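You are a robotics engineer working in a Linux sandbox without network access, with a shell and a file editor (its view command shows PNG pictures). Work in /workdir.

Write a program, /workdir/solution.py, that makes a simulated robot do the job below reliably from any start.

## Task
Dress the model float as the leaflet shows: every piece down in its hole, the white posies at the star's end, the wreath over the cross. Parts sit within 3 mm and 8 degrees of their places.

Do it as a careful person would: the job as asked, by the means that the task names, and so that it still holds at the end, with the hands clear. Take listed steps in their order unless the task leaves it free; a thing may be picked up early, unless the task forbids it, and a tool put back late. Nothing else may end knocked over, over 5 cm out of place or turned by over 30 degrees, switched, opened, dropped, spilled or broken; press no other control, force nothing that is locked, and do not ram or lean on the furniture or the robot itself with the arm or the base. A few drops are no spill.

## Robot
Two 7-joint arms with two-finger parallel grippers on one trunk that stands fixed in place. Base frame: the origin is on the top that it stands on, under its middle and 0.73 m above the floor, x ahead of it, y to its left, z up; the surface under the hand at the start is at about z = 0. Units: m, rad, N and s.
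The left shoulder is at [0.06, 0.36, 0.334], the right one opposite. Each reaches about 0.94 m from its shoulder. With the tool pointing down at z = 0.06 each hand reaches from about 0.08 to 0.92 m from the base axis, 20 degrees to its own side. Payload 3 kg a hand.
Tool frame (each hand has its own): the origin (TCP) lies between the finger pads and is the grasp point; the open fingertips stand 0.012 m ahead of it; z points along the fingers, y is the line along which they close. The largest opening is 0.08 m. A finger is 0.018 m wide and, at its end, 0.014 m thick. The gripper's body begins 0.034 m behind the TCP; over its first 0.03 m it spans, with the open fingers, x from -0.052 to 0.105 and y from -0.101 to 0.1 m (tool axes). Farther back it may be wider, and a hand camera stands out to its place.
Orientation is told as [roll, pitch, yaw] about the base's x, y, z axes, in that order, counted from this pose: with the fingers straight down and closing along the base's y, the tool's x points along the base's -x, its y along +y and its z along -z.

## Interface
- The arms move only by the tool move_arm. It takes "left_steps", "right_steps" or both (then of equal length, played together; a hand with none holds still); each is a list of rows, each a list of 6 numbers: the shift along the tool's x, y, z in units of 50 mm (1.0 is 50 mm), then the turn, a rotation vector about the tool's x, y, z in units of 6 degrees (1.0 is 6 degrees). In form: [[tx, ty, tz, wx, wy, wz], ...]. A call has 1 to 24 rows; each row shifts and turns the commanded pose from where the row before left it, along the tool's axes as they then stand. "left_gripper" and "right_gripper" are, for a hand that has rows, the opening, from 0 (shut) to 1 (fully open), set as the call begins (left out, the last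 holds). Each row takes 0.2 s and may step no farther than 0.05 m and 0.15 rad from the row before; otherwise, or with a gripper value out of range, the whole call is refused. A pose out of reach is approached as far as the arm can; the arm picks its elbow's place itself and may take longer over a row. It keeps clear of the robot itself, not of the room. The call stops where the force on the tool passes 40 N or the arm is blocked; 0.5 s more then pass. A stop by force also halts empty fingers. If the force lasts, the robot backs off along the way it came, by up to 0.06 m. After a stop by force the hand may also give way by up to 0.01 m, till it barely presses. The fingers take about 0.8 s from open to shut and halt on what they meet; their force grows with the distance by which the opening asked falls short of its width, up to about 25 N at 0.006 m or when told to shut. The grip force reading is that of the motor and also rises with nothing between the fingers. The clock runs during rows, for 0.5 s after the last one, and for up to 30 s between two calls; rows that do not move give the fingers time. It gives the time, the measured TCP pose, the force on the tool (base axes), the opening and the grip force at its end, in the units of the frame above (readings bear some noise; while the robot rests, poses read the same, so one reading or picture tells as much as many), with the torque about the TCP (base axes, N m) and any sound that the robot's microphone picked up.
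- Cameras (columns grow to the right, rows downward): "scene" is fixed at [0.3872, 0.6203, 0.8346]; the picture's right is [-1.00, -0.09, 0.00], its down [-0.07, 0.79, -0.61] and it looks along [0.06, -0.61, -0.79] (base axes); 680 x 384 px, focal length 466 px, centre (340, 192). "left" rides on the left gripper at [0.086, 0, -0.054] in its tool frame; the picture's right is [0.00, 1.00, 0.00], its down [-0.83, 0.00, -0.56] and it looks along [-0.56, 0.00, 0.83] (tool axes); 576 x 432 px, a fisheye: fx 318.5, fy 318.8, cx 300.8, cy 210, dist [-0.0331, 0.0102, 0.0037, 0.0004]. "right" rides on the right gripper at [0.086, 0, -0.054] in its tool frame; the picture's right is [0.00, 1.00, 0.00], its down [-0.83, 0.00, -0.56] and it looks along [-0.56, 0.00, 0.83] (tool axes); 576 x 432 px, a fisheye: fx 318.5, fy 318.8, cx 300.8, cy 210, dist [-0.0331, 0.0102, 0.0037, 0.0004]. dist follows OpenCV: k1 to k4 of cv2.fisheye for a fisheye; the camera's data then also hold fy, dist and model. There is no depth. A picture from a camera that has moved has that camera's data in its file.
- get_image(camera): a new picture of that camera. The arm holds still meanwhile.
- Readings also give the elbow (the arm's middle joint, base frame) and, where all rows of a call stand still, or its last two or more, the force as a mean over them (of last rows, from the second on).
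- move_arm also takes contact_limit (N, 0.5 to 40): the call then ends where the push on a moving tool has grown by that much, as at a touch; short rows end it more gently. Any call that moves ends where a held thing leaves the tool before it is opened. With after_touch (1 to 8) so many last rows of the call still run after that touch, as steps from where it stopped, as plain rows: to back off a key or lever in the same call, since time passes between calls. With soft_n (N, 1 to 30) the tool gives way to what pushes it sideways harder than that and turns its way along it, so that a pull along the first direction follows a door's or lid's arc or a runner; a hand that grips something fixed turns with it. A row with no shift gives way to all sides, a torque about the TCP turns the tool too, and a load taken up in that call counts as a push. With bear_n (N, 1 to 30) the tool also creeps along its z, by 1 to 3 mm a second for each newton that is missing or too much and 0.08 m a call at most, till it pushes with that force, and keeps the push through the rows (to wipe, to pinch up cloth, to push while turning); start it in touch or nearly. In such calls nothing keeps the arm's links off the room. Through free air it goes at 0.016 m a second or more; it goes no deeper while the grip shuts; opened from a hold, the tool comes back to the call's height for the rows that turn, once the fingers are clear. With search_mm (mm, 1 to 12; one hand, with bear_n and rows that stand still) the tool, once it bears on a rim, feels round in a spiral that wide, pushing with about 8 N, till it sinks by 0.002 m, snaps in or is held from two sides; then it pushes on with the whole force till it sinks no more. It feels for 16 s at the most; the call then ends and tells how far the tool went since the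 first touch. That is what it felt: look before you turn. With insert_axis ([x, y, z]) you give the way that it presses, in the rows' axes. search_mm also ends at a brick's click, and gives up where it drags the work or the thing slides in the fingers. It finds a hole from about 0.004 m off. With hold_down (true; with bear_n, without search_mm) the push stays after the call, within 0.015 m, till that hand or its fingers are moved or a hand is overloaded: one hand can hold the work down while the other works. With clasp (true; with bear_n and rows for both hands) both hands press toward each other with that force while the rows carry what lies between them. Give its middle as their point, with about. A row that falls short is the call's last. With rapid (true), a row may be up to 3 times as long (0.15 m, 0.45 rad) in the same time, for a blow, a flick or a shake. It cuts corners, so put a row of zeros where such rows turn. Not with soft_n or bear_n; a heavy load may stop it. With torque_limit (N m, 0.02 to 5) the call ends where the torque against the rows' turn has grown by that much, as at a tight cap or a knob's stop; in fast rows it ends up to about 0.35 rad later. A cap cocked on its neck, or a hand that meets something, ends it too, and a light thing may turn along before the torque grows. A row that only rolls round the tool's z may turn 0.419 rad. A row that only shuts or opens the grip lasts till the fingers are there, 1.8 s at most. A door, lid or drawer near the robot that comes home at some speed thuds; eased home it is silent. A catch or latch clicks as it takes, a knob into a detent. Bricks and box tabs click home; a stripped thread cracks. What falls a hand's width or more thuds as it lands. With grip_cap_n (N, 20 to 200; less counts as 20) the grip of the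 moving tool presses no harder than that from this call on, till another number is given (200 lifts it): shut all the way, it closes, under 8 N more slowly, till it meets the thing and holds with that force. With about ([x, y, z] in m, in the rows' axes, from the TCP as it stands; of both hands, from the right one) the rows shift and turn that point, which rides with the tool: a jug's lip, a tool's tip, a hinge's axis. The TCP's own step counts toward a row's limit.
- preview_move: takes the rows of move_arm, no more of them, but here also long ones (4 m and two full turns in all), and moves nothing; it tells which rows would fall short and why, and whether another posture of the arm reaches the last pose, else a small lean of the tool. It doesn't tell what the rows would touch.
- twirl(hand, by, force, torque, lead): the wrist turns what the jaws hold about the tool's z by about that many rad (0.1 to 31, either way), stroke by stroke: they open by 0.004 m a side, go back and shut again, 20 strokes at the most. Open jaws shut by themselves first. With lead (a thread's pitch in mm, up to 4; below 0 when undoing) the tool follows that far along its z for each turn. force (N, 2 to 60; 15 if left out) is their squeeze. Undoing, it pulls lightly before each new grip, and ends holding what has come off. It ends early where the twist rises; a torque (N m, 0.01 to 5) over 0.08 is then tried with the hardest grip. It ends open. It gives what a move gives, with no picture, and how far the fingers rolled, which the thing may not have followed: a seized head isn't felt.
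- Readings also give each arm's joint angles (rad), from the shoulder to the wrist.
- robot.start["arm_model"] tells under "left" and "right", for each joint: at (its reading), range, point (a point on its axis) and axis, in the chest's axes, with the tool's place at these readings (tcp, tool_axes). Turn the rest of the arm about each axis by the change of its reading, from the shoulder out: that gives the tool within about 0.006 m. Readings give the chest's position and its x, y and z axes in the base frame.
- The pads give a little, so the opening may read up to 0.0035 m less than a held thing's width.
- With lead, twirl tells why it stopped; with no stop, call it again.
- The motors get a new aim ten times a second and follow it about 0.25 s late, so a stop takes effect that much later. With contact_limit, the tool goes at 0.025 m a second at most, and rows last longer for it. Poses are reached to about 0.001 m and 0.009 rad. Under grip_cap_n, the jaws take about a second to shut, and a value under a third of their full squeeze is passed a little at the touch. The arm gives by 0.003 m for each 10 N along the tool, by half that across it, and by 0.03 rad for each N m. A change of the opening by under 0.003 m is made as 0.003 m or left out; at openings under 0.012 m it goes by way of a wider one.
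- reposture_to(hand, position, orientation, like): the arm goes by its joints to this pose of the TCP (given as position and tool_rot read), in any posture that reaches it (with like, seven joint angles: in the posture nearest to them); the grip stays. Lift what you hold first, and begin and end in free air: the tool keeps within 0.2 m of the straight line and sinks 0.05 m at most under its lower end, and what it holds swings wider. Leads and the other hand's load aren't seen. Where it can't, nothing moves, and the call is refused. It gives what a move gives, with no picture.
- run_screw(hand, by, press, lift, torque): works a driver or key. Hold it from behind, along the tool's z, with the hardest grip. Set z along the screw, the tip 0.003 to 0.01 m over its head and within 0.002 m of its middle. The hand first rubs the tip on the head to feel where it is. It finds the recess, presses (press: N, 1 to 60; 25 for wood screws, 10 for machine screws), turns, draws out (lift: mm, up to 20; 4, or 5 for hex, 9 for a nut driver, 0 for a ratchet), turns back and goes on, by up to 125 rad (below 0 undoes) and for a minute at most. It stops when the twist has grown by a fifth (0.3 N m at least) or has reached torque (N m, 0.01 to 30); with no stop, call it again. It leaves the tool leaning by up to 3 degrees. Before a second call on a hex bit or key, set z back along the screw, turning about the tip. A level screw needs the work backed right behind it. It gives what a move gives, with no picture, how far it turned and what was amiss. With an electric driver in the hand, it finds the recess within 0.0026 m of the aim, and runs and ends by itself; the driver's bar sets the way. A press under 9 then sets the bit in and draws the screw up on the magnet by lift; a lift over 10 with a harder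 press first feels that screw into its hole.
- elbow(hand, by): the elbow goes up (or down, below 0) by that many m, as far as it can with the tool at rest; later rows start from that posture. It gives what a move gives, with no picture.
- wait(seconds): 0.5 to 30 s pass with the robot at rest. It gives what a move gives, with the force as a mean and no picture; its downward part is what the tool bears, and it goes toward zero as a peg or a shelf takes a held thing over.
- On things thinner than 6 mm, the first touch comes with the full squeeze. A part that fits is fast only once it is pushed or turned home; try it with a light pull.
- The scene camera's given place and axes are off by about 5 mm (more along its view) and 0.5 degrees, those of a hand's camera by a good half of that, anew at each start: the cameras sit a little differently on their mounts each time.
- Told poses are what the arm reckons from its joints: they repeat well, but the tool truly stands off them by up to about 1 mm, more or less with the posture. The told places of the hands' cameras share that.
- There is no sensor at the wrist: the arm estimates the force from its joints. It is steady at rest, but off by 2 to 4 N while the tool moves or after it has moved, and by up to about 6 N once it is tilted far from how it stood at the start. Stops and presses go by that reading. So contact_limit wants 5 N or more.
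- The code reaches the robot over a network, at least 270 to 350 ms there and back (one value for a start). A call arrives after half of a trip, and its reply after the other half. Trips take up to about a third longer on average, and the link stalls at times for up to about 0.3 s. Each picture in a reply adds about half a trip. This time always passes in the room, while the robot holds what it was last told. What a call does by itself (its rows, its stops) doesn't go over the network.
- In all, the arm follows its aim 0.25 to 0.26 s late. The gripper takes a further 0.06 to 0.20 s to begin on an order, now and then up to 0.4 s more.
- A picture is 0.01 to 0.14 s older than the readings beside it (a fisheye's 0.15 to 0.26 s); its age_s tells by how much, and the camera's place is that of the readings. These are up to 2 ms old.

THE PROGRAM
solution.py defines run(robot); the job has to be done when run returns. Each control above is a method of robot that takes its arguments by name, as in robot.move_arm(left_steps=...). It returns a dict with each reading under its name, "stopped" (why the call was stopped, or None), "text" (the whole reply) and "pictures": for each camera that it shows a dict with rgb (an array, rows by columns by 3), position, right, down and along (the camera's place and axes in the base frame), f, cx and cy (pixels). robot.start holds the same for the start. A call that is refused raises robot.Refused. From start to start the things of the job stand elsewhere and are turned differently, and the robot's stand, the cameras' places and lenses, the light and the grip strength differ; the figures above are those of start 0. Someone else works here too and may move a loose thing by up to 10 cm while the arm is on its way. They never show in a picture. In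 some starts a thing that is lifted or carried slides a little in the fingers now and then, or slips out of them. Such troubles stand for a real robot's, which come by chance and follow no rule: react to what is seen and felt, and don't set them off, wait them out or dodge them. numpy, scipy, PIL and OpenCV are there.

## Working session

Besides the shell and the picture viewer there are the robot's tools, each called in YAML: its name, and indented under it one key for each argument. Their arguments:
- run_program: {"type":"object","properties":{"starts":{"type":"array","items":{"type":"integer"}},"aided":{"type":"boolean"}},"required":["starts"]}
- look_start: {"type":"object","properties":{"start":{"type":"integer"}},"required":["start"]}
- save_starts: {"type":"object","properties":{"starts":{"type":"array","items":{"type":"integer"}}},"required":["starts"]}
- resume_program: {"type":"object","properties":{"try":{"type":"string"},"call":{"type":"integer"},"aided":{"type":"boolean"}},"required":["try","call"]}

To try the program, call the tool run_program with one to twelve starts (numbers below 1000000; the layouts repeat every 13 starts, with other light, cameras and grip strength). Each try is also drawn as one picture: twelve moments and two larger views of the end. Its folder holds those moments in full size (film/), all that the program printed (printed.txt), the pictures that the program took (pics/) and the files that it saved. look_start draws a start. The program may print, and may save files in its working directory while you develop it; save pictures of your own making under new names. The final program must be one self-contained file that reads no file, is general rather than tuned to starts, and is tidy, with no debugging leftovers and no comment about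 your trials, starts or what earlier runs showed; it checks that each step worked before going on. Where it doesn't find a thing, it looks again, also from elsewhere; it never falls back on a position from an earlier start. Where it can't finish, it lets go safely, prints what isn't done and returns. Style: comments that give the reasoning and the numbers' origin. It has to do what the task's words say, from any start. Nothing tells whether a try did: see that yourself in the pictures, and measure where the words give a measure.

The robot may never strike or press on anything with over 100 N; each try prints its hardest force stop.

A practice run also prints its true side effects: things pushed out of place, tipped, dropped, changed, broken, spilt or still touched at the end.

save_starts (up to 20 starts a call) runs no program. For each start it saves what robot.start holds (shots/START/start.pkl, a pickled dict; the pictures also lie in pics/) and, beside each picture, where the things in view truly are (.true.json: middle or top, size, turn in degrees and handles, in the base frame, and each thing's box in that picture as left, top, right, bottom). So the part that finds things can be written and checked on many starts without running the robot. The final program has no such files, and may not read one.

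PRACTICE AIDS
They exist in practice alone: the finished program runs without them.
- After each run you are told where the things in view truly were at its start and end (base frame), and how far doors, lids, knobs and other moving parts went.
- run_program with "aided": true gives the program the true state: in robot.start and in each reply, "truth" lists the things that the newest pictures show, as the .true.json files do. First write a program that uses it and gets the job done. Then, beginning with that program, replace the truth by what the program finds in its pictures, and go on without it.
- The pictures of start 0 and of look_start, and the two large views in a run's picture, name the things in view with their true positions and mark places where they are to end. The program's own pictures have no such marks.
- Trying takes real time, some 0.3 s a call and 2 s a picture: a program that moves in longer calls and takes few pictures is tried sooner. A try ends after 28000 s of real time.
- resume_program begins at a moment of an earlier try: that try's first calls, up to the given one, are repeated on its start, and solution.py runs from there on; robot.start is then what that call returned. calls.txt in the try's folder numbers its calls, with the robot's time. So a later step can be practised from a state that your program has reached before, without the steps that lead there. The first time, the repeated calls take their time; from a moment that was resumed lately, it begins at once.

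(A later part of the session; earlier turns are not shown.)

```bash
cd /workdir; cat src/47_finding.py src/48_scene.py
```

```text
# ---------------------------------------------------------------- finding things by colour and shape

TINT_LOW, TINT_STEP, TINT_COUNT = np.array([-0.2, -1.8, -2.6]), np.array([0.015, 0.025, 0.2]), (114, 96, 18)
HALF_SIZE = np.stack(np.meshgrid(np.arange(288), np.arange(216)), -1).reshape(-1, 2) * 2.0


def likelihoods():
    """For each material and each tint, the logarithm of that tint's likelihood."""
    tint = np.indices(TINT_COUNT, np.float32).reshape(3, -1).T * np.float32(TINT_STEP) + np.float32(TINT_LOW)
    table = {}
    for name, (*mean, s_red, s_blue, s_light, red_blue, red_light, blue_light) in COLOURS.items():
        red, blue, light = (tint - np.float32(mean)).T
        far = (((red - red_blue * blue - red_light * light) / s_red) ** 2
               + ((blue - blue_light * light) / s_blue) ** 2 + (light / s_light) ** 2)
        # Student's t with 6 degrees of freedom: its tails take in glints and deep shade.
        table[name] = 0.07 / (s_red * s_blue * s_light) * (1 + far / 6) ** -4.5
    table["anything"] = np.mean(list(table.values()), axis=0)
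    table["skirt"] = np.maximum(table["skirt"], table["band"] / 2)  # it has a gilt fringe
    table["walnut"] = np.maximum(table["walnut"], table["hole"])  # in shade it is black
    for metal in ("gold", "silver"):
        table[metal] = np.maximum(table[metal], 5 * (tint[:, 2] > 0.35))  # glints
    table["paper"] = table["robot"] = np.maximum(table["white"], table["anything"])
    # The floor of 0.05 lets a pixel that fits nothing, as on an edge, count for nothing.
    return np.log(np.array([table[name] for name in MATERIAL]) + 0.05).astype(np.float32)


LIKELIHOOD = likelihoods()


def tints(view, white):
    light = np.log(view.smooth[::2, ::2].reshape(-1, 3) * (150 / white) + 8)  # the 8 tames the grain in the dark
    return np.stack([light[:, 0] - light[:, 1], light[:, 2] - light[:, 1], light.mean(1) - np.log(158)], 1)


def table_colour(views):
    """The table is the least red of the large surfaces; its colour takes the camera's cast out."""
    rgb = np.vstack([view.smooth[::6, ::6].reshape(-1, 3) for view in views])
    rgb = rgb[rgb.min(1) > 40]
    hue = np.log(rgb[:, [0, 2]] / rgb[:, [1]])
    alike = hue[:, 0] < np.percentile(hue[:, 0], 15)
    for _ in range(3):
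        alike = np.linalg.norm(hue - np.median(hue[alike], axis=0), axis=1) < 0.04
    return np.exp(np.insert(np.median(hue[alike], axis=0), 1, 0)) * np.median(rgb[alike, 1])


class Backdrop:
    """A view at half size, with how far off and how likely each pixel is by the things known so far."""

    def __init__(self, view, table=None, things=()):
        self.view, self.rays = view, view.rays(HALF_SIZE).astype(np.float32)
        steps = np.clip((tints(view, view.white) - TINT_LOW) / TINT_STEP + 0.5, 0, np.array(TINT_COUNT) - 1)
        self.tint = np.ravel_multi_index(steps.astype(int).T, TINT_COUNT).astype(np.int32)
        self.depth = view.eye[2] / np.maximum(-self.rays[:, 2], 0.05)
        self.known = LIKELIHOOD[MATERIAL["anything"], self.tint]
        if table is not None:
            on_table = table.inside_by(view.eye + self.rays * self.depth[:, None]) > 0.015
            beyond = np.max([LIKELIHOOD[MATERIAL[name], self.tint] for name in ("table", "floor", "robot")], axis=0)
            self.known = np.where(on_table, LIKELIHOOD[MATERIAL["table"], self.tint], beyond)
        self.depth = np.minimum(self.depth, view.behind_hand(self.rays, 1.5 * MM))
        self.depth[np.linalg.norm(HALF_SIZE - view.middle, axis=1) > 325] = 0  # outside the lens's circle
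        for thing in [*view.robot_parts, *things]:
            self.paint(thing)

    def paint(self, thing):
        depth, material = thing.model.cast(thing.T, self.view.eye, self.rays)
        front = depth < self.depth
        self.depth[front], self.known[front] = depth[front], LIKELIHOOD[material[front], self.tint[front]]

    def with_things(self, things):
        more = copy.copy(self)
        more.depth, more.known = self.depth.copy(), self.known.copy()
        for thing in things:
            more.paint(thing)
        return more

    def gain(self, x, y, z, materials, behind):
        """For points in the camera's axes: by how much their materials explain the picture better, and if they show."""
        column, row = (np.rint(v / 2).astype(np.int32) for v in self.view.image_of(x, y, z))
        pixel = np.clip(row, 0, 215) * 288 + np.clip(column, 0, 287)
        shows = (pixel == row * 288 + column) & (column < 288) & (np.sqrt(x * x + y * y + z * z) < self.depth[pixel] + behind)
        return np.clip(LIKELIHOOD[materials, self.tint[pixel]] - self.known[pixel], -3, 3) * shows, shows

    def gain_at(self, points, materials, behind):
        return self.gain(*carry(inv(self.view.camera), points).T, materials, behind)

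    def likelihood_at(self, points, material):
        """How much more the points that show look like this material than like a hole."""
        return np.sum(self.gain_at(points, MATERIAL[material], 3 * MM)[0] - self.gain_at(points, MATERIAL["hole"], 3 * MM)[0])


def judge(backdrops, model, poses, every=1):
    """For each pose: the gain summed over the solid angle that shows, its mean, and how many whole views that is."""
    total, area, views = np.zeros((3, len(poses)))
    for backdrop in backdrops:
        T = (inv(backdrop.view.camera) @ poses).astype(np.float32)
        shown = model.shown[((spot(inv(T), (0, 0, 0)) - model.centre) @ SIDES.T).argmax(1), ::every]
        points = T[:, :3, :3] @ model.skin[::every].T.astype(np.float32) + T[:, :3, 3:]
        gain, shows = backdrop.gain(*np.swapaxes(points, 0, 1), model.skin_materials[::every], 3 * MM)
        shown = shown / (points * points).sum(1)
        total += (gain * shown).sum(1)
        area += (shows * shown).sum(1)
        views += (shows * shown).sum(1) / shown.sum(1)
    return total, total / np.maximum(area, 1e-9), views


def distinct(poses, totals, count, turns):
    """The best of the poses that differ by 40 degrees or 4 cm, for a thing that has so many like turns about its axis."""
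    chosen, totals = [], totals.copy()
    while len(chosen) < count and np.isfinite(totals).any():
        chosen.append(poses[totals.argmax()])
        change = inv(chosen[-1]) @ poses
        spin = np.angle(np.exp(1j * turns * np.arctan2(change[:, 1, 0], change[:, 0, 0]))) / max(turns, 1)
        totals[(change[:, 2, 2] > np.cos(40 * DEG)) & (np.abs(spin) < 40 * DEG)
               & (np.linalg.norm(change[:, :3, 3], axis=1) < 0.04)] = -np.inf
    return np.array(chosen)


def climb(backdrops, model, poses, spreads, rounds, every=1):
    """Better each pose by ever smaller random changes (three shifts, three turns). Gives the poses and their totals."""
    for shrink in 0.72 ** np.arange(rounds):
        change = RANDOM.normal(size=(20, len(poses), 6)) * spreads * shrink
        change[0] = 0
        centres = spot(poses, model.centre)
        tries = pose(centres + change[..., :3], rot(change[..., 3:].reshape(-1, 3)).reshape(20, -1, 3, 3)) @ shifted(poses, -centres)
        totals = judge(backdrops, model, tries.reshape(-1, 4, 4), every)[0].reshape(20, -1)
        poses = tries[totals.argmax(0), np.arange(len(poses))]
    return poses, totals.max(0)


def facing(backdrops, point, count):
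    """The views that show a point largest."""
    seeing = [b for b in backdrops if b.view.inside(b.view.project(point), -20)]
    return sorted(seeing, key=lambda b: np.linalg.norm(b.view.eye - point))[:count]


class Table:
    """The table top's outline: the convex hull of the largest patch that has its colour in the views."""

    def __init__(self, backdrops):
        cells = np.moveaxis(np.mgrid[-0.3:1.1:0.01, -0.9:0.9:0.01, 0:1], 0, -1)[:, :, 0]
        gain = sum(b.gain_at(cells.reshape(-1, 3), MATERIAL["table"], MM)[0] for b in backdrops)
        green = cv2.morphologyEx((gain.reshape(cells.shape[:2]) > 1).astype(np.uint8), cv2.MORPH_OPEN, np.ones((2, 2)))
        _, patches, sizes, _ = cv2.connectedComponentsWithStats(cv2.dilate(green, np.ones((9, 9))))
        largest = (patches == 1 + sizes[1:, cv2.CC_STAT_AREA].argmax()) & (green > 0)
        self.sides = ConvexHull(cells[largest][:, :2]).equations

    def inside_by(self, points):
        return -(points[..., :2] @ self.sides[:, :2].T + self.sides[:, 2]).max(-1)


def find_fixture(backdrops, kind, model):
    """The best place for a large thing that stands flat on the table, anywhere in front of the robot."""
    x, y, yaw = np.mgrid[0.1:0.85:0.05, -0.5:0.51:0.05, 0:360:24].reshape(3, -1)
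    poses = pose(np.stack([x, y, 0 * x], 1), rot(np.outer(yaw * DEG, UP)))
    totals = np.concatenate([judge(backdrops, model, part, every=10)[0] for part in np.array_split(poses, 4)])
    for count, spread, every in ((16, 0.025, 8), (5, 0.025, 5), (2, 0.012, 2), (1, 0.005, 1)):
        poses, totals = climb(backdrops, model, distinct(poses, totals, count, 1), spread * np.array([1, 1, 0, 0, 0, 7]), 5, every)
    T = poses[totals.argmax()]
    return Thing(kind, model, T) if judge(backdrops, model, T[None])[1][0] > 1 else None


# The materials that give pieces away.
TELLTALES = {"red": ["mound"], "pink": ["pink posy"], "wax": ["taper"], "silver": ["lantern"], "amber": ["lantern"],
             "white": ["white posy", "cross"], "gold": ["candlestick", "knocker"], "yellow": ["wreath"]}


def unexplained(backdrops, material, allowed):
    """Places where the views agree on a material that the known things don't account for."""
    index, cell, points = MATERIAL[material], 6 * MM, [np.zeros((0, 3))]
    for b in backdrops:
        odd = (LIKELIHOOD[index, b.tint] - b.known > 2.5).astype(np.uint8).reshape(216, 288)
        odd = np.flatnonzero(cv2.erode(odd, np.ones((2, 2))).ravel() * (b.depth > 0.1) * (b.rays[:, 2] < -0.3))
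        odd = odd[::1 + len(odd) // 400]
        back = np.arange(0.004, 0.13, cell) / -b.rays[odd, 2:]
        points.append((b.view.eye + b.rays[odd, None] * (b.depth[odd, None] - back)[..., None]).reshape(-1, 3))
    cells = np.round(np.vstack(points) / cell)
    points = cells[np.unique(cells @ (1e8, 1e4, 1), return_index=True)[1]] * cell
    points = points[allowed(points)]
    gain, views = np.sum([b.gain_at(points, index, 0) for b in backdrops], axis=0)
    merit, seeds = gain / (views + 1), []
    while merit.max(initial=0) > 1.1 and len(seeds) < 8:
        seeds.append(points[merit.argmax()])
        merit[np.linalg.norm(points - seeds[-1], axis=1) < 0.025] = 0
    return seeds


def guesses_around(backdrops, kind, material, seed, level):
    """Good poses of a piece that have this material at the seed: at rest on the level under it, and of any turn."""
    model, n = MODELS[kind], 400
    skin = model.skin[model.skin_materials == MATERIAL[material]]
    anchors = pose(skin[RANDOM.integers(len(skin), size=n)])
    rests = model.rests[RANDOM.integers(0 if level > 0 else 1, len(model.rests), n)]
    rests = pose(UP * level, rot(np.outer(RANDOM.uniform(-np.pi, np.pi, n), UP))) @ rests
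    rests = shifted(rests, (seed - (rests @ anchors)[:, :3, 3]) * (1, 1, 0))
    free = pose(seed, Rotation.from_quat(RANDOM.normal(size=(n, 4))).as_matrix()) @ inv(anchors)
    guesses = []
    for poses, slack, count, rounds in ((rests, FLAT, 10 if TURNS[kind] else 4, 5), (free, FREE, 4, 8)):
        poses = distinct(poses, judge(backdrops, model, poses, every=2)[0], count, TURNS[kind])
        poses, totals = climb(backdrops, model, poses, slack * 1.5, rounds, every=2)
        guesses += [Thing(kind, model, T, slack) for T in distinct(poses, totals, count, TURNS[kind])]
    return guesses


# ---------------------------------------------------------------- what lies where

class Trouble(Exception):
    """A step didn't go as planned; the message says how. Things may not be where they were seen."""


class Hitch(Trouble):
    """A trouble that left everything where it was."""


class Place:
    """Where a piece is to end, in the float's frame, its step in the leaflet, and the place that carries it."""

    def __init__(self, step, kind, xy, z, on=None):
        self.step, self.kind, self.T, self.on = step, kind, pose(np.array([*xy, z]) * MM), on


def leaflet_order():
    mound = Place(1, "mound", (0, 0), TIER)
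    sticks = [Place(2, "candlestick", xy, TIER) for xy in STICK_HOLES]
    cross = Place(6, "cross", (0, 0), TIER + 28.5, on=mound)
    return [mound, Place(1, "knocker", SLOT, DECK), *sticks,
            *(Place(3, "white posy" if y < 0 else "pink posy", (x, y), DECK) for x, y in POSY_HOLES),
            *(Place(4, "lantern", xy, DECK) for xy in LANTERN_HOLES),
            *(Place(5, "taper", xy, TIER + 40, on=stick) for xy, stick in zip(STICK_HOLES, sticks)),
            cross, Place(7, "wreath", (0, 0), TIER + 28.5 + 92, on=cross)]


PLACES = leaflet_order()
# How far a thing may be from where it was seen before: about the error of a view from far off.
SETTLED = np.array([2 * MM, 2 * MM, 1e-6, 1e-6, 1e-6, 1 * DEG])


def overlap(piece, thing):
    """How deep a piece, but for its pin, reaches into another thing."""
    body = piece.model.skin[piece.model.skin[:, 2] > 0]
    return -thing.model.distance(carry(inv(thing.T) @ piece.T, body)).min()


def sits_at(kind, T, goal, within):
    """Whether a piece at T is within so many metres and 6 degrees of the goal; the task allows 8."""
    miss = inv(turned_like(goal, T, TURNS[kind])) @ T
    return np.linalg.norm(miss[:3, 3]) < within and np.linalg.norm(turn_of(miss[:3, :3])) < 6 * DEG


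class Scene:
    """Everything on the table, as last seen. It begins with the table and the float."""

    def __init__(self, views, arms):
        self.arms, self.stand = arms, Thing("stand", STAND, np.eye(4))
        self.boards, self.leaflet, self.loose, self.seated = [], None, [], {}
        self.table = Table([Backdrop(view) for view in views])
        self.float = find_fixture([Backdrop(view, self.table, [self.stand]) for view in views[::2]], "float", FLOAT)
        if self.float is None:
            raise Trouble("the float isn't to be seen")

    @property
    def fixtures(self):
        return [thing for thing in (self.stand, self.float, self.leaflet, *self.boards) if thing]

    @property
    def things(self):
        return [*self.fixtures, *self.seated.values(), *self.loose]

    def but(self, thing):
        return [other for other in self.things if other is not thing]

    def around(self, thing, reach=0.12):
        """The other things that could hide a part of this one."""
        return [other for other in self.but(thing)
                if np.linalg.norm(other.centre - thing.centre) < other.model.radius + thing.model.radius + reach]

    def heights(self):
        return table_map(self.things)

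    def safe_heights(self):
        """The heights that hold even if a thing has been moved by 10 cm since it was seen."""
        return table_map([]).at_least(self.heights().widened(0.1))

    def missing(self, kind):
        known = self.things + [arm.load for arm in self.arms if arm.load]
        return sum(place.kind == kind for place in PLACES) - sum(thing.kind == kind for thing in known)

    def lacks(self):
        return any(self.missing(kind) > 0 for kind in MODELS)

    def goal(self, place):
        return self.float.T @ place.T

    def seat(self, place):
        """Note a place as filled. What carries it must be there, too."""
        self.seated[place] = Thing(place.kind, MODELS[place.kind], self.goal(place))
        if place.on:
            self.seat(place.on)

    def could_hold_piece(self, points):
        free = (self.table.inside_by(points) > 5 * MM) & (points[:, 2] > 0) & (points[:, 2] < TALLEST)
        for thing in self.fixtures:
            free &= thing.model.distance(carry(inv(thing.T), points)) > (0 if thing.kind in ("float", "board") else 0.012)
        return free

    def level(self, xy):
        """The height of the face under a place."""
        return max([0.0] + [thing.model.tops(thing.T, xy[None, :2])[0] for thing in (self.float, *self.boards)])

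    def fit(self, thing, views, **options):
        fit = Fit(thing.model, thing.T, views, thing.slack, others=self.around(thing), **options)
        thing.T, thing.support = fit.T, fit.support
        return fit

    def confirm(self, views):
        """Measure the float and the boards anew, as far as they show; what is stuck in them goes along."""
        for thing in (self.float, *self.boards):
            fit = Fit(thing.model, thing.T, views, SETTLED, others=self.around(thing), spreads=(5, 2.5, 1.2))
            if fit.count < 40:
                continue
            if fit.weakest < 0.3 or np.linalg.norm((fit.T - thing.T)[:3, 3]) > 8 * MM:
                raise Trouble(f"the {thing.kind} isn't where it was")
            for piece in (*self.seated.values(), *self.loose):
                if thing.model.distance(spot(inv(thing.T) @ piece.T, (0, 0, -5 * MM))) < 0 and piece.T[2, 2] > 0.99:
                    piece.T = fit.T @ inv(thing.T) @ piece.T
            thing.T = fit.T
        for place, piece in self.seated.items():
            piece.T = self.goal(place)

    def take_stock(self, views, earlier):
        """Find all the rest. From an earlier scene come the float's heading and the places that were filled."""
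        backdrops = [Backdrop(view, self.table, self.fixtures) for view in views]
        ends = [self.float.T, self.float.T @ flat_pose(0, 0, 0, np.pi)]
        if earlier:
            self.float.T = max(ends, key=lambda T: T[:3, 0] @ earlier.float.T[:3, 0])
        else:  # only the star's end has a slot; the other one is bare deck
            slot = np.array([(x, SLOT[1] + y, DECK) for x in (-6, -3, 0, 3, 6) for y in (-1.5, 1.5)]) * MM
            self.float.T = min(ends, key=lambda T: sum(b.likelihood_at(carry(T, slot), "deck") for b in backdrops))
        for _ in range(2):
            if board := find_fixture(backdrops, "board", BOARD):
                self.fit(board, views, spreads=(8, 6, 4, 2, 1))
                self.boards.append(board)
                for backdrop in backdrops:
                    backdrop.paint(board)
        self.leaflet = find_fixture(backdrops, "leaflet", LEAFLET)
        backdrops = [b.with_things([self.leaflet] if self.leaflet else []) for b in backdrops]
        self.keep_seated(earlier.seated if earlier else [], backdrops)
        backdrops = [b.with_things(self.seated.values()) for b in backdrops]
        self.find_pieces(backdrops, [Thing(p.kind, p.model, p.T, p.slack) for p in earlier.loose] if earlier else [])
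        return backdrops

    def keep_seated(self, places, backdrops):
        """Take these places as filled, but for those where the pictures clearly show no such piece."""
        pieces = {place: Thing(place.kind, MODELS[place.kind], self.goal(place)) for place in places}
        bare = [b.with_things(pieces.values()) for b in backdrops]
        for hidden, backdrop in zip(bare, backdrops):
            hidden.known = backdrop.known
        for place, piece in pieces.items():
            _, mean, views = np.ravel(judge(bare, piece.model, piece.T[None]))
            if mean > 0.5 or views < 1:
                self.seat(place)

    def possible(self, guess):
        """Whether a piece can lie so: over the table, resting on something, and not sunk in anything."""
        lowest, around = carry(guess.T, guess.model.corners)[:, 2].min(), self.around(guess, 0)
        deepest = max([overlap(guess, other) for other in around], default=-1)
        return (self.could_hold_piece(guess.centre[None])[0] and lowest > -6 * MM
                and (lowest < 6 * MM or deepest > -6 * MM) and deepest < 5 * MM)

    def rate(self, guess, backdrops):
        """How well a guess at a piece matches in colour and outline once it is fitted."""
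        self.fit(guess, [b.view for b in backdrops])
        total, mean, views = np.ravel(judge(backdrops, guess.model, guess.T[None]))
        # With three more freedoms a leaning pose always matches a little better.
        return (mean > 1 and views > 1.2 and self.possible(guess)) * total * guess.support * (1 if guess.slack is FLAT else 0.85)

    def find_pieces(self, backdrops, guesses=()):
        """Add the missing pieces that the views show: first the guesses and those in holes, then those anywhere."""
        guesses = [*guesses, *(Thing(p.kind, MODELS[p.kind], self.goal(p)) for p in PLACES if p not in self.seated)]
        for board, hole in itertools.product(self.boards, BOARD_HOLES):
            guesses += [Thing(kind, model, board.T @ pose(np.array([*hole, BOARD_TOP]) * MM)) for kind, model in MODELS.items()]
        self.accept([(guess, facing(backdrops, guess.centre, 5)) for guess in guesses], backdrops, 1.5, 0.5)
        for least in (1.7, 1.0):
            guesses = []
            for material, kinds in TELLTALES.items():
                kinds = [kind for kind in kinds if self.missing(kind) > 0]
                for seed in unexplained(backdrops, material, self.could_hold_piece) if kinds else []:
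                    seeing = facing(backdrops, seed, 5)
                    guesses += [(guess, seeing) for kind in kinds
                                for guess in guesses_around(seeing, kind, material, seed, self.level(seed)) if self.possible(guess)]
            self.accept(guesses, backdrops, least, 0.33)
        for piece, place in itertools.product(list(self.loose), PLACES):
            if piece.kind == place.kind and sits_at(place.kind, piece.T, self.goal(place), 4 * MM):
                self.loose.remove(piece)
                self.seat(place)

    def hiding_places(self, backdrops):
        """Where a missing piece is likeliest: where its colours show unexplained, then where the table showed least."""
        places = [seed for material, kinds in TELLTALES.items() if any(self.missing(kind) > 0 for kind in kinds)
                  for seed in unexplained(backdrops, material, self.could_hold_piece)]
        cells = np.mgrid[-0.1:0.95:0.02, -0.7:0.7:0.02, 0:1].reshape(3, -1).T
        cells[:, 2] = 0.012 - table_map(self.fixtures).room(cells, 0)
        cells = cells[self.could_hold_piece(cells) & (cells[:, 2] < 0.15) & (self.table.inside_by(cells) > 0.03)]
        seen = sum(b.gain_at(cells, 0, 0)[1] for b in backdrops) + RANDOM.uniform(0, 2, len(cells))
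        # Pieces that fall come to rest near the float and the boards as a rule.
        seen += 10 * table_map([self.float, *self.boards]).apart(cells, 0.01)
        places = places[:3] + list(cells[np.argsort(seen)])
        kept = []
        while places and len(kept) < 6:
            kept.append(places[0])
            places = [place for place in places if np.linalg.norm(place - kept[-1]) > 0.12]
        return kept

    def accept(self, guesses, backdrops, least_gain, least_support):
        """Take the clearest guess against its rivals, let it explain its pixels away, and go on with the next."""
        while guesses := self.ranked(guesses, least_gain):
            leader, seeing = guesses[0]
            rivals = [guess for guess, _ in guesses if np.linalg.norm(guess.centre - leader.centre) < 0.025]
            guesses = [pair for pair in guesses if pair[0] not in rivals]
            best, best_rate = None, 0
            for count, guess in enumerate(rivals[:30]):
                # A true pose has over 0.6 of its outline on edges as a rule; a false one that has the right colours, 0.4.
                if count >= 4 and best and best.support > 0.6:
                    break
                rate = self.rate(guess, seeing)
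                if rate > best_rate and guess.support > least_support:
                    best, best_rate = guess, rate
            if best:
                if best.kind == "wreath" and best.T[2, 2] < 0:  # both its faces are alike
                    best.T = best.T @ pose(2 * best.model.centre, rot((np.pi, 0, 0)))
                self.loose.append(best)
                for backdrop in backdrops:
                    backdrop.paint(best)

    def ranked(self, guesses, least):
        """The guesses that are still open and explain enough, the best first and each only once."""
        scored, kept = [], []
        for guess, seeing in guesses:
            if self.missing(guess.kind) > 0 and all(np.linalg.norm(guess.centre - p.centre) > 0.012 for p in self.loose):
                total, mean, _ = np.ravel(judge(seeing, guess.model, guess.T[None]))
                if mean > least:
                    scored.append((total / len(seeing) * (1 if guess.slack is FLAT else 0.8), guess, seeing))
        for _, guess, seeing in sorted(scored, key=lambda entry: -entry[0]):
            if not any(guess.kind == other.kind and guess.slack is other.slack and guess.T[:3, 2] @ other.T[:3, 2] > 0.97
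                       and np.linalg.norm(guess.centre - other.centre) < 3 * MM
                       and not (TURNS[guess.kind] and abs(guess.T[:3, 0] @ other.T[:3, 0]) < 0.97) for other, _ in kept):
                kept.append((guess, seeing))
        return kept
```

```bash
cd /workdir; cat src/50_arms.py; sed -n 1,200p src/60_plans.py
```

```text
# ---------------------------------------------------------------- arms

OUT_OF_REACH = "it can't get there from its posture"
LINK = 0.058  # the radius of the arm's links and joints


class Arm:
    """One arm with its hand and camera. Both arms share `readings`, the newest reply."""

    # An elbow-up posture with the wrist in the middle of its range, and how much each joint is drawn to it.
    REST = np.array([0, 0, 0, 2.1, 0, 1.1, -0.785])
    PULL = np.array([0.1, 0.2, 0.5, 0.2, 0.5, 0.3, 0.0])

    def __init__(self, robot, side, readings):
        self.robot, self.side, self.readings = robot, side, readings
        self.sign = 1 if side == "left" else -1
        model = robot.start["arm_model"][side]
        chest = pose(readings["chest position"], np.array(readings["chest axes"]).T)
        self.at, self.range = np.array(model["at"]), np.array(model["range"])
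        self.points, self.axes = carry(chest, np.array(model["point"])), unit(np.array(model["axis"]) @ chest[:3, :3].T)
        self.tool_at = chest @ pose(model["tcp"], rot(turn_of(np.array(model["tool_axes"]).T)))
        self.mount = np.eye(4)    # the error of the camera's told place
        self.calibrated = False
        self.white = np.ones(3)   # the table's colour in this camera
        self.load = None          # the piece in the fingers
        self.other = None

    def reading(self, name):
        return np.array(self.readings[f"{self.side}_{name}"])

    @property
    def tool(self):
        return pose(self.reading("position"), Rotation.from_euler("xyz", self.reading("tool_rot")).as_matrix() @ FINGERS_DOWN)

    @property
    def joints(self):
        return self.reading("joint angles")

    @property
    def width(self):
        return float(self.reading("width"))

    def forward(self, q):
        """For n postures: the tool's poses, and the points and directions of the joints' axes."""
        R, t, points, axes = np.eye(3), np.zeros((len(q), 3)), [], []
        for point, axis, change in zip(self.points, self.axes, (q - self.at).T[:, :, None, None]):
            points.append(R @ point + t)
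            axes.append(R @ axis + 0 * t)
            cross = np.cross(np.eye(3), axis)
            R = R @ (np.eye(3) + np.sin(change) * cross + (1 - np.cos(change)) * (cross @ cross))
            t = points[-1] - R @ point
        return pose(t, R) @ self.tool_at, np.stack(points, 1), np.stack(axes, 1)

    def solve(self, tools, near=None, rounds=30, swivel=0.0):
        """Postures for these tool poses, and how far each stays from a joint's end (below 0: out of reach).

        `swivel` is the third joint's wanted reading, which lays the elbow over to one side.
        """
        rest = self.REST + np.eye(7)[2] * swivel
        if near is None:
            q = np.tile(rest, (len(tools), 1))
            q[:, 0] = self.turn_toward(spot(tools, (0, 0, -0.2))) - swivel
            q[:, 6] += self.twist(self.forward(q)[0], tools)
        else:
            q = np.array(np.broadcast_to(near, (len(tools), 7)))
        low, high = self.range[:, 0] + 0.05, self.range[:, 1] - 0.05
        for left in range(rounds, -1, -1):
            now, points, axes = self.forward(q)
            # A radian counts as 0.3 m; the damping keeps the steps small near a stretched or folded arm.
            miss = np.hstack([tools[:, :3, 3] - now[:, :3, 3], 0.3 * turn_of(tools[:, :3, :3] @ np.swapaxes(now[:, :3, :3], 1, 2))])
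            if left == 0:
                break
            slopes = np.concatenate([np.cross(axes, now[:, None, :3, 3] - points), 0.3 * axes], 2)
            drift = (rest - q) * self.PULL * (0.3 if left > 6 else 0)
            wanted = miss - np.einsum("nij,ni->nj", slopes, drift)
            step = drift + (slopes @ np.linalg.solve(np.swapaxes(slopes, 1, 2) @ slopes + 5e-4 * np.eye(6), wanted[..., None]))[..., 0]
            q = q + step / np.maximum(1, np.abs(step).max(1) / 0.4)[:, None]
            q[:, :6] = np.clip(q[:, :6], low[:6], high[:6])
        if near is None:
            q[:, 6] = (q[:, 6] - self.REST[6] + np.pi) % (2 * np.pi) - np.pi + self.REST[6]
        spare = np.minimum(q - self.range[:, 0], self.range[:, 1] - q).min(1)
        return q, np.where(np.linalg.norm(miss, axis=1) < 1.5 * MM, spare, -1.0)

    def turn_toward(self, points):
        """The first joint's reading at which the arm points at these places."""
        out = points - self.points[0]
        return np.arctan2(out[..., 1], out[..., 0]) * np.sign(self.axes[0, 2])

    def twist(self, now, tools):
        """The last joint's turn that best brings the tool's x axis round to where it is wanted."""
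        x = np.einsum("nij,ni->nj", swing(now[:, :3, 2], tools[:, :3, 2]) @ now[:, :3, :3], tools[:, :3, 0])
        return np.arctan2(x[:, 1], x[:, 0]) * np.sign(self.axes[6] @ self.tool_at[:3, 2])

    def balls(self, q):
        """Centres of balls of radius LINK that cover the arm from the wrist back; the first seven lie below the elbow."""
        tools, p, a = self.forward(q)
        p, a = np.swapaxes(p, 0, 1), np.swapaxes(a, 0, 1)
        forearm = [p[4] - a[4] * back + a[5] * side for back, side in ((0, 0), (0, 0.072), (0.08, 0.062), (0.16, 0.03), (0.23, 0), (0.3, 0))]
        knuckles = [p[joint] + a[joint] * side * half for joint, half in ((3, 0.055), (1, 0.07)) for side in (-1, 1)]
        return np.stack([spot(tools, (0, 0, -0.22)), *forearm, *knuckles, *(p[1] + (p[2] - p[1]) * share for share in (0.3, 0.55, 0.8))], 1)

    def order(self, control, **arguments):
        try:
            self.readings.update(getattr(self.robot, control)(**arguments))
        except self.robot.Refused as refusal:
            raise Trouble(f"the {self.side} arm's order was refused: {refusal}")
        return self.readings["stopped"]

    def follow(self, goals, step=0.045, opening=None, preview=False, **options):
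        """Move straight from goal to goal. Gives why the arm was stopped, or None.

        An arm that falls short strays from its way, so travel is previewed first.
        """
        goals = list(goals)
        if opening is not None:
            options[self.side + "_gripper"] = float(np.clip(opening / OPEN, 0, 1))
        while goals:
            rows, at = [], self.tool  # a call's rows count from where the tool is
            while goals and len(rows) < 24:
                whole = inv(at) @ goals[0]
                count = int(max(np.linalg.norm(whole[:3, 3]) / step, np.linalg.norm(turn_of(whole[:3, :3])) / 0.14)) + 1
                end = between(at, goals[0], 1 / count) if count > 1 else goals.pop(0)
                change, at = inv(at) @ end, end
                rows.append(np.r_[change[:3, 3] / (50 * MM), turn_of(change[:3, :3]) / (6 * DEG)].tolist())
            steps = {self.side + "_steps": rows}
            if preview and "short by" in self.robot.preview_move(**steps)["text"]:
                return OUT_OF_REACH
            if stopped := self.order("move_arm", **steps, **options):
                return stopped
            if not self.is_at(at, 12 * MM):
                return OUT_OF_REACH
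        return None

    def is_at(self, goal, within):
        miss = inv(goal) @ self.tool
        return np.linalg.norm(miss[:3, 3]) < within and np.linalg.norm(turn_of(miss[:3, :3])) < within / 0.12

    def grip(self, opening):
        self.follow([self.tool], opening=opening)

    def feel_to(self, goals, step=0.02):
        """Move through the goals till the hand touches something. 6 N is just over the force reading's drift."""
        self.follow(goals, step, contact_limit=6)
        return self.is_at(goals[-1], 3 * MM)

    def feel_for_hole(self):
        """Bear on a rim and feel round it in a spiral, straight down whichever way the hand leans."""
        self.order("move_arm", **{self.side + "_steps": [[0] * 6] * 3}, bear_n=8, search_mm=4,
                   insert_axis=(-UP @ self.tool[:3, :3]).tolist())

    def take_posture(self, q):
        """Go by the joints. The way isn't known exactly, so this is for use high above everything."""
        tool = self.forward(q[None])[0][0]
        if stopped := self.order("reposture_to", hand=self.side, position=tool[:3, 3].tolist(), like=q.tolist(),
                                 orientation=Rotation.from_matrix(tool[:3, :3] @ FINGERS_DOWN).as_euler("xyz").tolist()):
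            raise Trouble(f"the {self.side} arm was stopped: {stopped}")

    def look(self):
        other_hand = Thing("hand", Model(gripper_solids(self.other.width), spacing=None), self.other.tool)
        picture = self.robot.get_image(camera=self.side)["pictures"][self.side]
        return View(picture, self.mount, self.white, self.tool, self.width, [other_hand])

    @property
    def held(self):
        """The load in the base frame."""
        return Thing(self.load.kind, self.load.model, self.tool @ self.load.T)

# ---------------------------------------------------------------- paths

def arm_is_clear(arm, q, heights):
    """For n postures: whether the forearm keeps off the things on the table, and it and the hand off the stand."""
    balls, hand = arm.balls(q)[:, :7], carry(arm.forward(q)[0], ROUGH_HAND[ROUGH_HAND[:, 2] < -0.1])
    return ((heights.room(balls, LINK + 0.01).min(1) > LINK) & (KEEP_OUT_MAP.room(balls, LINK - 0.015).min(1) > 0.04)
            & (KEEP_OUT_MAP.room(hand, 0).min(1) > 0))


def gap_between(arm, q, other_q):
    """For n postures of both arms: the least distance between them, roughly."""
    tools, others = arm.forward(q)[0], arm.other.forward(other_q)[0]
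    mine, theirs = arm.balls(q), arm.other.balls(other_q)
    gaps = [np.linalg.norm(mine[:, :, None] - theirs[:, None], axis=-1).min((1, 2)) - 2 * LINK,
            OPEN_HAND.distance(carry(inv(others), mine)).min(1) - LINK,
            OPEN_HAND.distance(carry(inv(tools), theirs)).min(1) - LINK,
            OPEN_HAND.distance(carry(inv(others) @ tools, ROUGH_HAND[::3])).min(1)]
    return np.min(gaps, axis=0)


def bulk(load):
    """Points on the hand and on what it holds, in the tool frame."""
    return ROUGH_HAND if load is None else np.vstack([ROUGH_HAND, carry(load.T, load.model.cloud[::5])])


def find_path(arm, goal, heights):
    """Tool poses that lead to the goal: straight up, across at the lowest safe height, straight down.

    The way across is that of the joints turning evenly, so the arm can follow it.
    """
    start, points = arm.tool, bulk(arm.load)
    levels = min(start[2, 3], goal[2, 3]) + np.array([0, 0.03, 0.06, 0.1, 0.14, 0.18, 0.23, 0.28, 0.34])
    ups, downs = (shifted(T, np.outer(np.maximum(levels - T[2, 3], 0), UP)) for T in (start, goal))
    q_ups, spare_up = arm.solve(ups, near=arm.joints, rounds=6)
    q_downs, spare_down = arm.solve(downs, near=arm.solve(goal[None])[0], rounds=12)
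    for bend in (0, 1):
        for k in np.flatnonzero((spare_up > 0) & (spare_down > 0)):
            # If the even way is barred, try one that swings out through the arm's home.
            middle = (q_ups[k] + q_downs[k]) / 2
            middle[:6] += bend * (arm.solve(home(arm)[None])[0][0] - middle)[:6]
            count = int(np.abs(q_ups[k] - middle).max() / 0.1) + 2
            q = np.vstack([np.linspace(q_ups[k], middle, count), np.linspace(middle, q_downs[k], count)[1:]])
            tools = arm.forward(q)[0]
            swept = carry(tools, points)
            # The arm lags by a quarter second, which cuts 2 cm off the corners.
            if (heights.room(swept, 0.025).min() > 0.015 and KEEP_OUT_MAP.room(swept, 0).min() > 0
                    and arm_is_clear(arm, q, heights).all() and gap_between(arm, q, arm.other.joints[None]).min() > 0.01):
                return [ups[k], *tools[1:-1], downs[k], goal]
    return None


def home(arm):
    """Where an arm waits: high on its own side, out of the other's way."""
    return pose((0.4, 0.52 * arm.sign, 0.38), FINGERS_DOWN)


def waiting_posture(arm, work):
    """The posture at home while the other arm works at a spot.

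    Near this arm's foot, its wide shoulder is turned out of the way: with the upper
    arm upright, the third joint undoes the first one's turn.
    """
    if np.linalg.norm((work - arm.points[0])[:2]) > 0.3:
        return arm.solve(home(arm)[None])[0][0]
    turn = arm.turn_toward(work)
    return np.array([turn, 0, arm.turn_toward(home(arm)[:3, 3]) - turn, 1.9, 0, 1.25, arm.REST[6]])


def reachable(arm, tools, heights):
    """How far the joints stay from their ends, at the poses and 8 cm above them (below 0: the arm can't be there), and the postures."""
    spares, postures = np.full(len(tools), -1.0), np.zeros((len(tools), 7))
    waiting, open_ = waiting_posture(arm.other, tools[0, :3, 3])[None], np.arange(len(tools))
    for swivel in (0, -0.7, 0.7):
        q, spare = arm.solve(tools[open_], swivel=swivel)
        spare = np.minimum(spare, arm.solve(raised(tools[open_], 0.08), q, 6)[1]) - 0.05 * abs(swivel)
        clear = arm_is_clear(arm, q, heights) & (gap_between(arm, q, waiting) > 0.01)
        spares[open_], postures[open_] = np.where(clear, spare, -1.0), q
        open_ = open_[(spare > 0) & ~clear]  # laying the elbow over may take the forearm past the trunk's post
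        if not len(open_):
            break
    return spares, postures


def heading_of(tool):
    """The way that the hand's camera faces."""
    return np.arctan2(-tool[0, 1], tool[1, 1])


def viewpoint(arm, target, heading, lean, distance, heights, scenery=None):
    """A tool pose from which the camera looks at the target, as near to the wish as the arm and the things allow."""
    turn, tilt = np.mgrid[-np.pi:np.pi:24j, -0.3:0.3:3j].reshape(2, -1)
    turn -= turn[np.abs(turn).argmin()]
    looking_down = np.array([[0, 1, 0], [1, 0, 0], [0, 0, -1]])
    axes = rot(np.outer(heading + turn, UP)) @ rot(np.outer(lean + tilt, (0, -1, 0))) @ looking_down
    reach = np.full(len(turn), float(distance))
    for _ in range(4):
        tools = pose(target - axes[:, :, 2] * reach[:, None], axes) @ inv(CAMERA)
        short = 0.017 - heights.room(carry(tools, bulk(arm.load)), 0.025).min(1)
        reach += np.clip(short + MM, 0, 0.2) / -axes[:, 2, 2]
    spare, q = reachable(arm, tools, heights)
    merit = -np.abs(turn) - np.abs(tilt) - 8 * reach + 2 * np.minimum(spare, 0.4)
    if scenery:
        sight = target - axes[:, None, :, 2] * np.arange(0.05, 0.25, 0.01)[:, None]
        merit -= 3 * (np.minimum(scenery.room(sight, 0), KEEP_OUT_MAP.room(sight, 0)).min(1) < 0)
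    good = (spare > 0.12) & (short < 0) & (KEEP_OUT_MAP.room(carry(tools, bulk(arm.load)), 0.02).min(1) > 0)
    if not good.any():
        raise Trouble(f"the {arm.side} camera can't be brought over that spot")
    return tools[np.argmax(np.where(good, merit, -np.inf))]


def clear_above(tool, load, heights, least):
    """The pose raised by so much at least, and till the hand and its load are over all that is near."""
    return raised(tool, max(least, 0.017 - heights.room(carry(tool, bulk(load)), 0.025).min()))


# ---------------------------------------------------------------- grips

FINGER_GAP = 3.5 * MM  # on each side of a piece; its place is known to a millimetre or so


class Site:
    """A place for the pads: the TCP's height on the piece's axis, the width there, and the way the fingers close.

    `across` is "x" or "y" of the piece, "round" for any way round the axis, or "z" for end to end.
    """

    def __init__(self, role, height, width, across):
        self.role, self.height, self.width, self.across = role, height * MM, width * MM, across
        self.opening = min(self.width + 2 * FINGER_GAP, OPEN)


# A piece can be pushed home by its "head". From its "foot" the other hand can take its head.
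# Held by any other site, it can at least be laid down where there is more room.
SITES = {
    "mound": [Site("head", 14, 54, "round")],
    "knocker": [Site("head", 23, 12, "y"), Site("foot", -2, 42, "x"), Site("other", 8.5, 41, "z")],
    "candlestick": [Site("head", 31, 18, "round"), Site("foot", 1.5, 23.5, "round"), Site("foot", -4, 23.5, "round"),
                    Site("other", 14, 52, "z")],
    "white posy": [Site("head", 45, 29, "round"), Site("foot", 17, 22.5, "round"), Site("other", 24, 72, "z")],
    "lantern": [Site("head", 50, 28, "round"), Site("foot", 23, 24, "round"), Site("foot", 1.5, 23.5, "round")],
    "taper": [Site("head", 34, 12, "round"), Site("foot", 0, 12, "round")],
    "cross": [Site("head", 106, 13, "x"), Site("head", 100, 12, "y"), Site("foot", 15, 12, "x")],
    "wreath": [Site("head", 14, 40, "round")],
}
SITES["pink posy"] = SITES["white posy"]
PITCHES = {"head": [0] + [s * p for p in range(10, 51, 10) for s in (-1, 1)],
           "foot": [s * p for p in range(60, 181, 15) for s in (-1, 1)], "other": [0]}
RUN_IN = 0.025  # the last stretch to a piece goes along the fingers


def grips_at(kind, site, turn_step, pitches):
    """Tool poses in the piece's frame. At pitch 0 the fingers point along the axis, from the head to the pin."""
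    if site.across == "z":
        frames = [rot(UP * a) @ rot((s * np.pi / 2, 0, 0)) for a in np.arange(0, 360, turn_step) * DEG for s in (-1, 1)]
        pitches = [0]
    else:
        turns = {"round": np.arange(0, 360, turn_step), "y": (0, 180), "x": (90, 270)}[site.across]
        frames = [rot(UP * a * DEG) @ FINGERS_DOWN for a in turns]
    pitched = pose((0, 0, site.height), np.array(frames)[None] @ rot(np.outer(pitches, (0, DEG, 0)))[:, None])
    # The piece must not touch the palm, nor the fingers while they stand open.
    hand = Model(gripper_solids(site.opening), spacing=None)
    fits = hand.distance(carry(inv(pitched[:, 0]), MODELS[kind].cloud)).min(1) > 1.5 * MM
    return pitched[fits].reshape(-1, 4, 4)


def ahead(T, by):
    """The pose moved along the fingers."""
    return T @ pose(np.multiply.outer(by, UP))


def plan_handover(giver, load, heights):
    """Poses for both hands at which the other one can take the load by its head."""
    taker = giver.other
    site = SITES[load.kind][0]
    grips = load.T @ grips_at(load.kind, site, 15, [0, -12, 12])
    hand = Model(gripper_solids(load.opening), spacing=None)
    points = np.vstack([fingers(site.opening, 4), BODY[::4]])
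    gaps = np.min([hand.distance(carry(ahead(grips, -back), points)).min(1) for back in (0, 0.03, 0.06)], axis=0)
    grips = grips[gaps >= min(gaps.max(), 6 * MM) - 0.1 * MM]
    if gaps.max() < 3 * MM:
        return []
    # Draw places between the arms, with the piece's head leaning to the taker.
    n = 500
    lean = rot(UP * (taker.sign * np.pi / 2 + RANDOM.uniform(-1.6, 1.6, (n, 1)))) @ rot(np.outer(RANDOM.uniform(0, 1, n), (0, 1, 0)))
    pieces = pose(RANDOM.uniform((0.36, -0.1, 0.2), (0.56, 0.1, 0.36), (n, 3)), lean @ rot(UP * RANDOM.uniform(-np.pi, np.pi, (n, 1))))
    gives = pieces @ inv(load.T)
    gives = gives[(gives[:, 2, 2] < 0) & (gives[:, 1, 2] * taker.sign > 0.2)]
    gives = np.repeat(gives, 4, axis=0)
    takes = gives @ grips[RANDOM.integers(len(grips), size=len(gives))]
    low = np.minimum(heights.room(carry(gives, bulk(load)), 0.025).min(1), heights.room(carry(takes, ROUGH_HAND), 0.025).min(1))
    gives, takes = gives[low > 0.03], takes[low > 0.03]
    (q_give, spare_give), (q_take, spare_take) = giver.solve(gives), taker.solve(takes)
    spare = np.min([spare_give, spare_take, giver.solve(ahead(gives, -0.08), q_give, 6)[1],
                    taker.solve(ahead(takes, -0.1), q_take, 6)[1]], axis=0)
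    links = np.linalg.norm(giver.balls(q_give)[:, :, None] - taker.balls(q_take)[:, None], axis=-1).min((1, 2))
    good = (spare > 0.15) & (links > 2 * LINK + 0.05) & arm_is_clear(giver, q_give, heights) & arm_is_clear(taker, q_take, heights)
    strain = ((q_give - giver.REST) ** 2 + (q_take - taker.REST) ** 2) @ (giver.PULL + 0.03)
    merit = np.minimum(spare, 0.5) - 0.2 * strain - takes[:, 2, 3]
    return [(gives[k], takes[k]) for k in np.argsort(-merit) if good[k]][:6]
```

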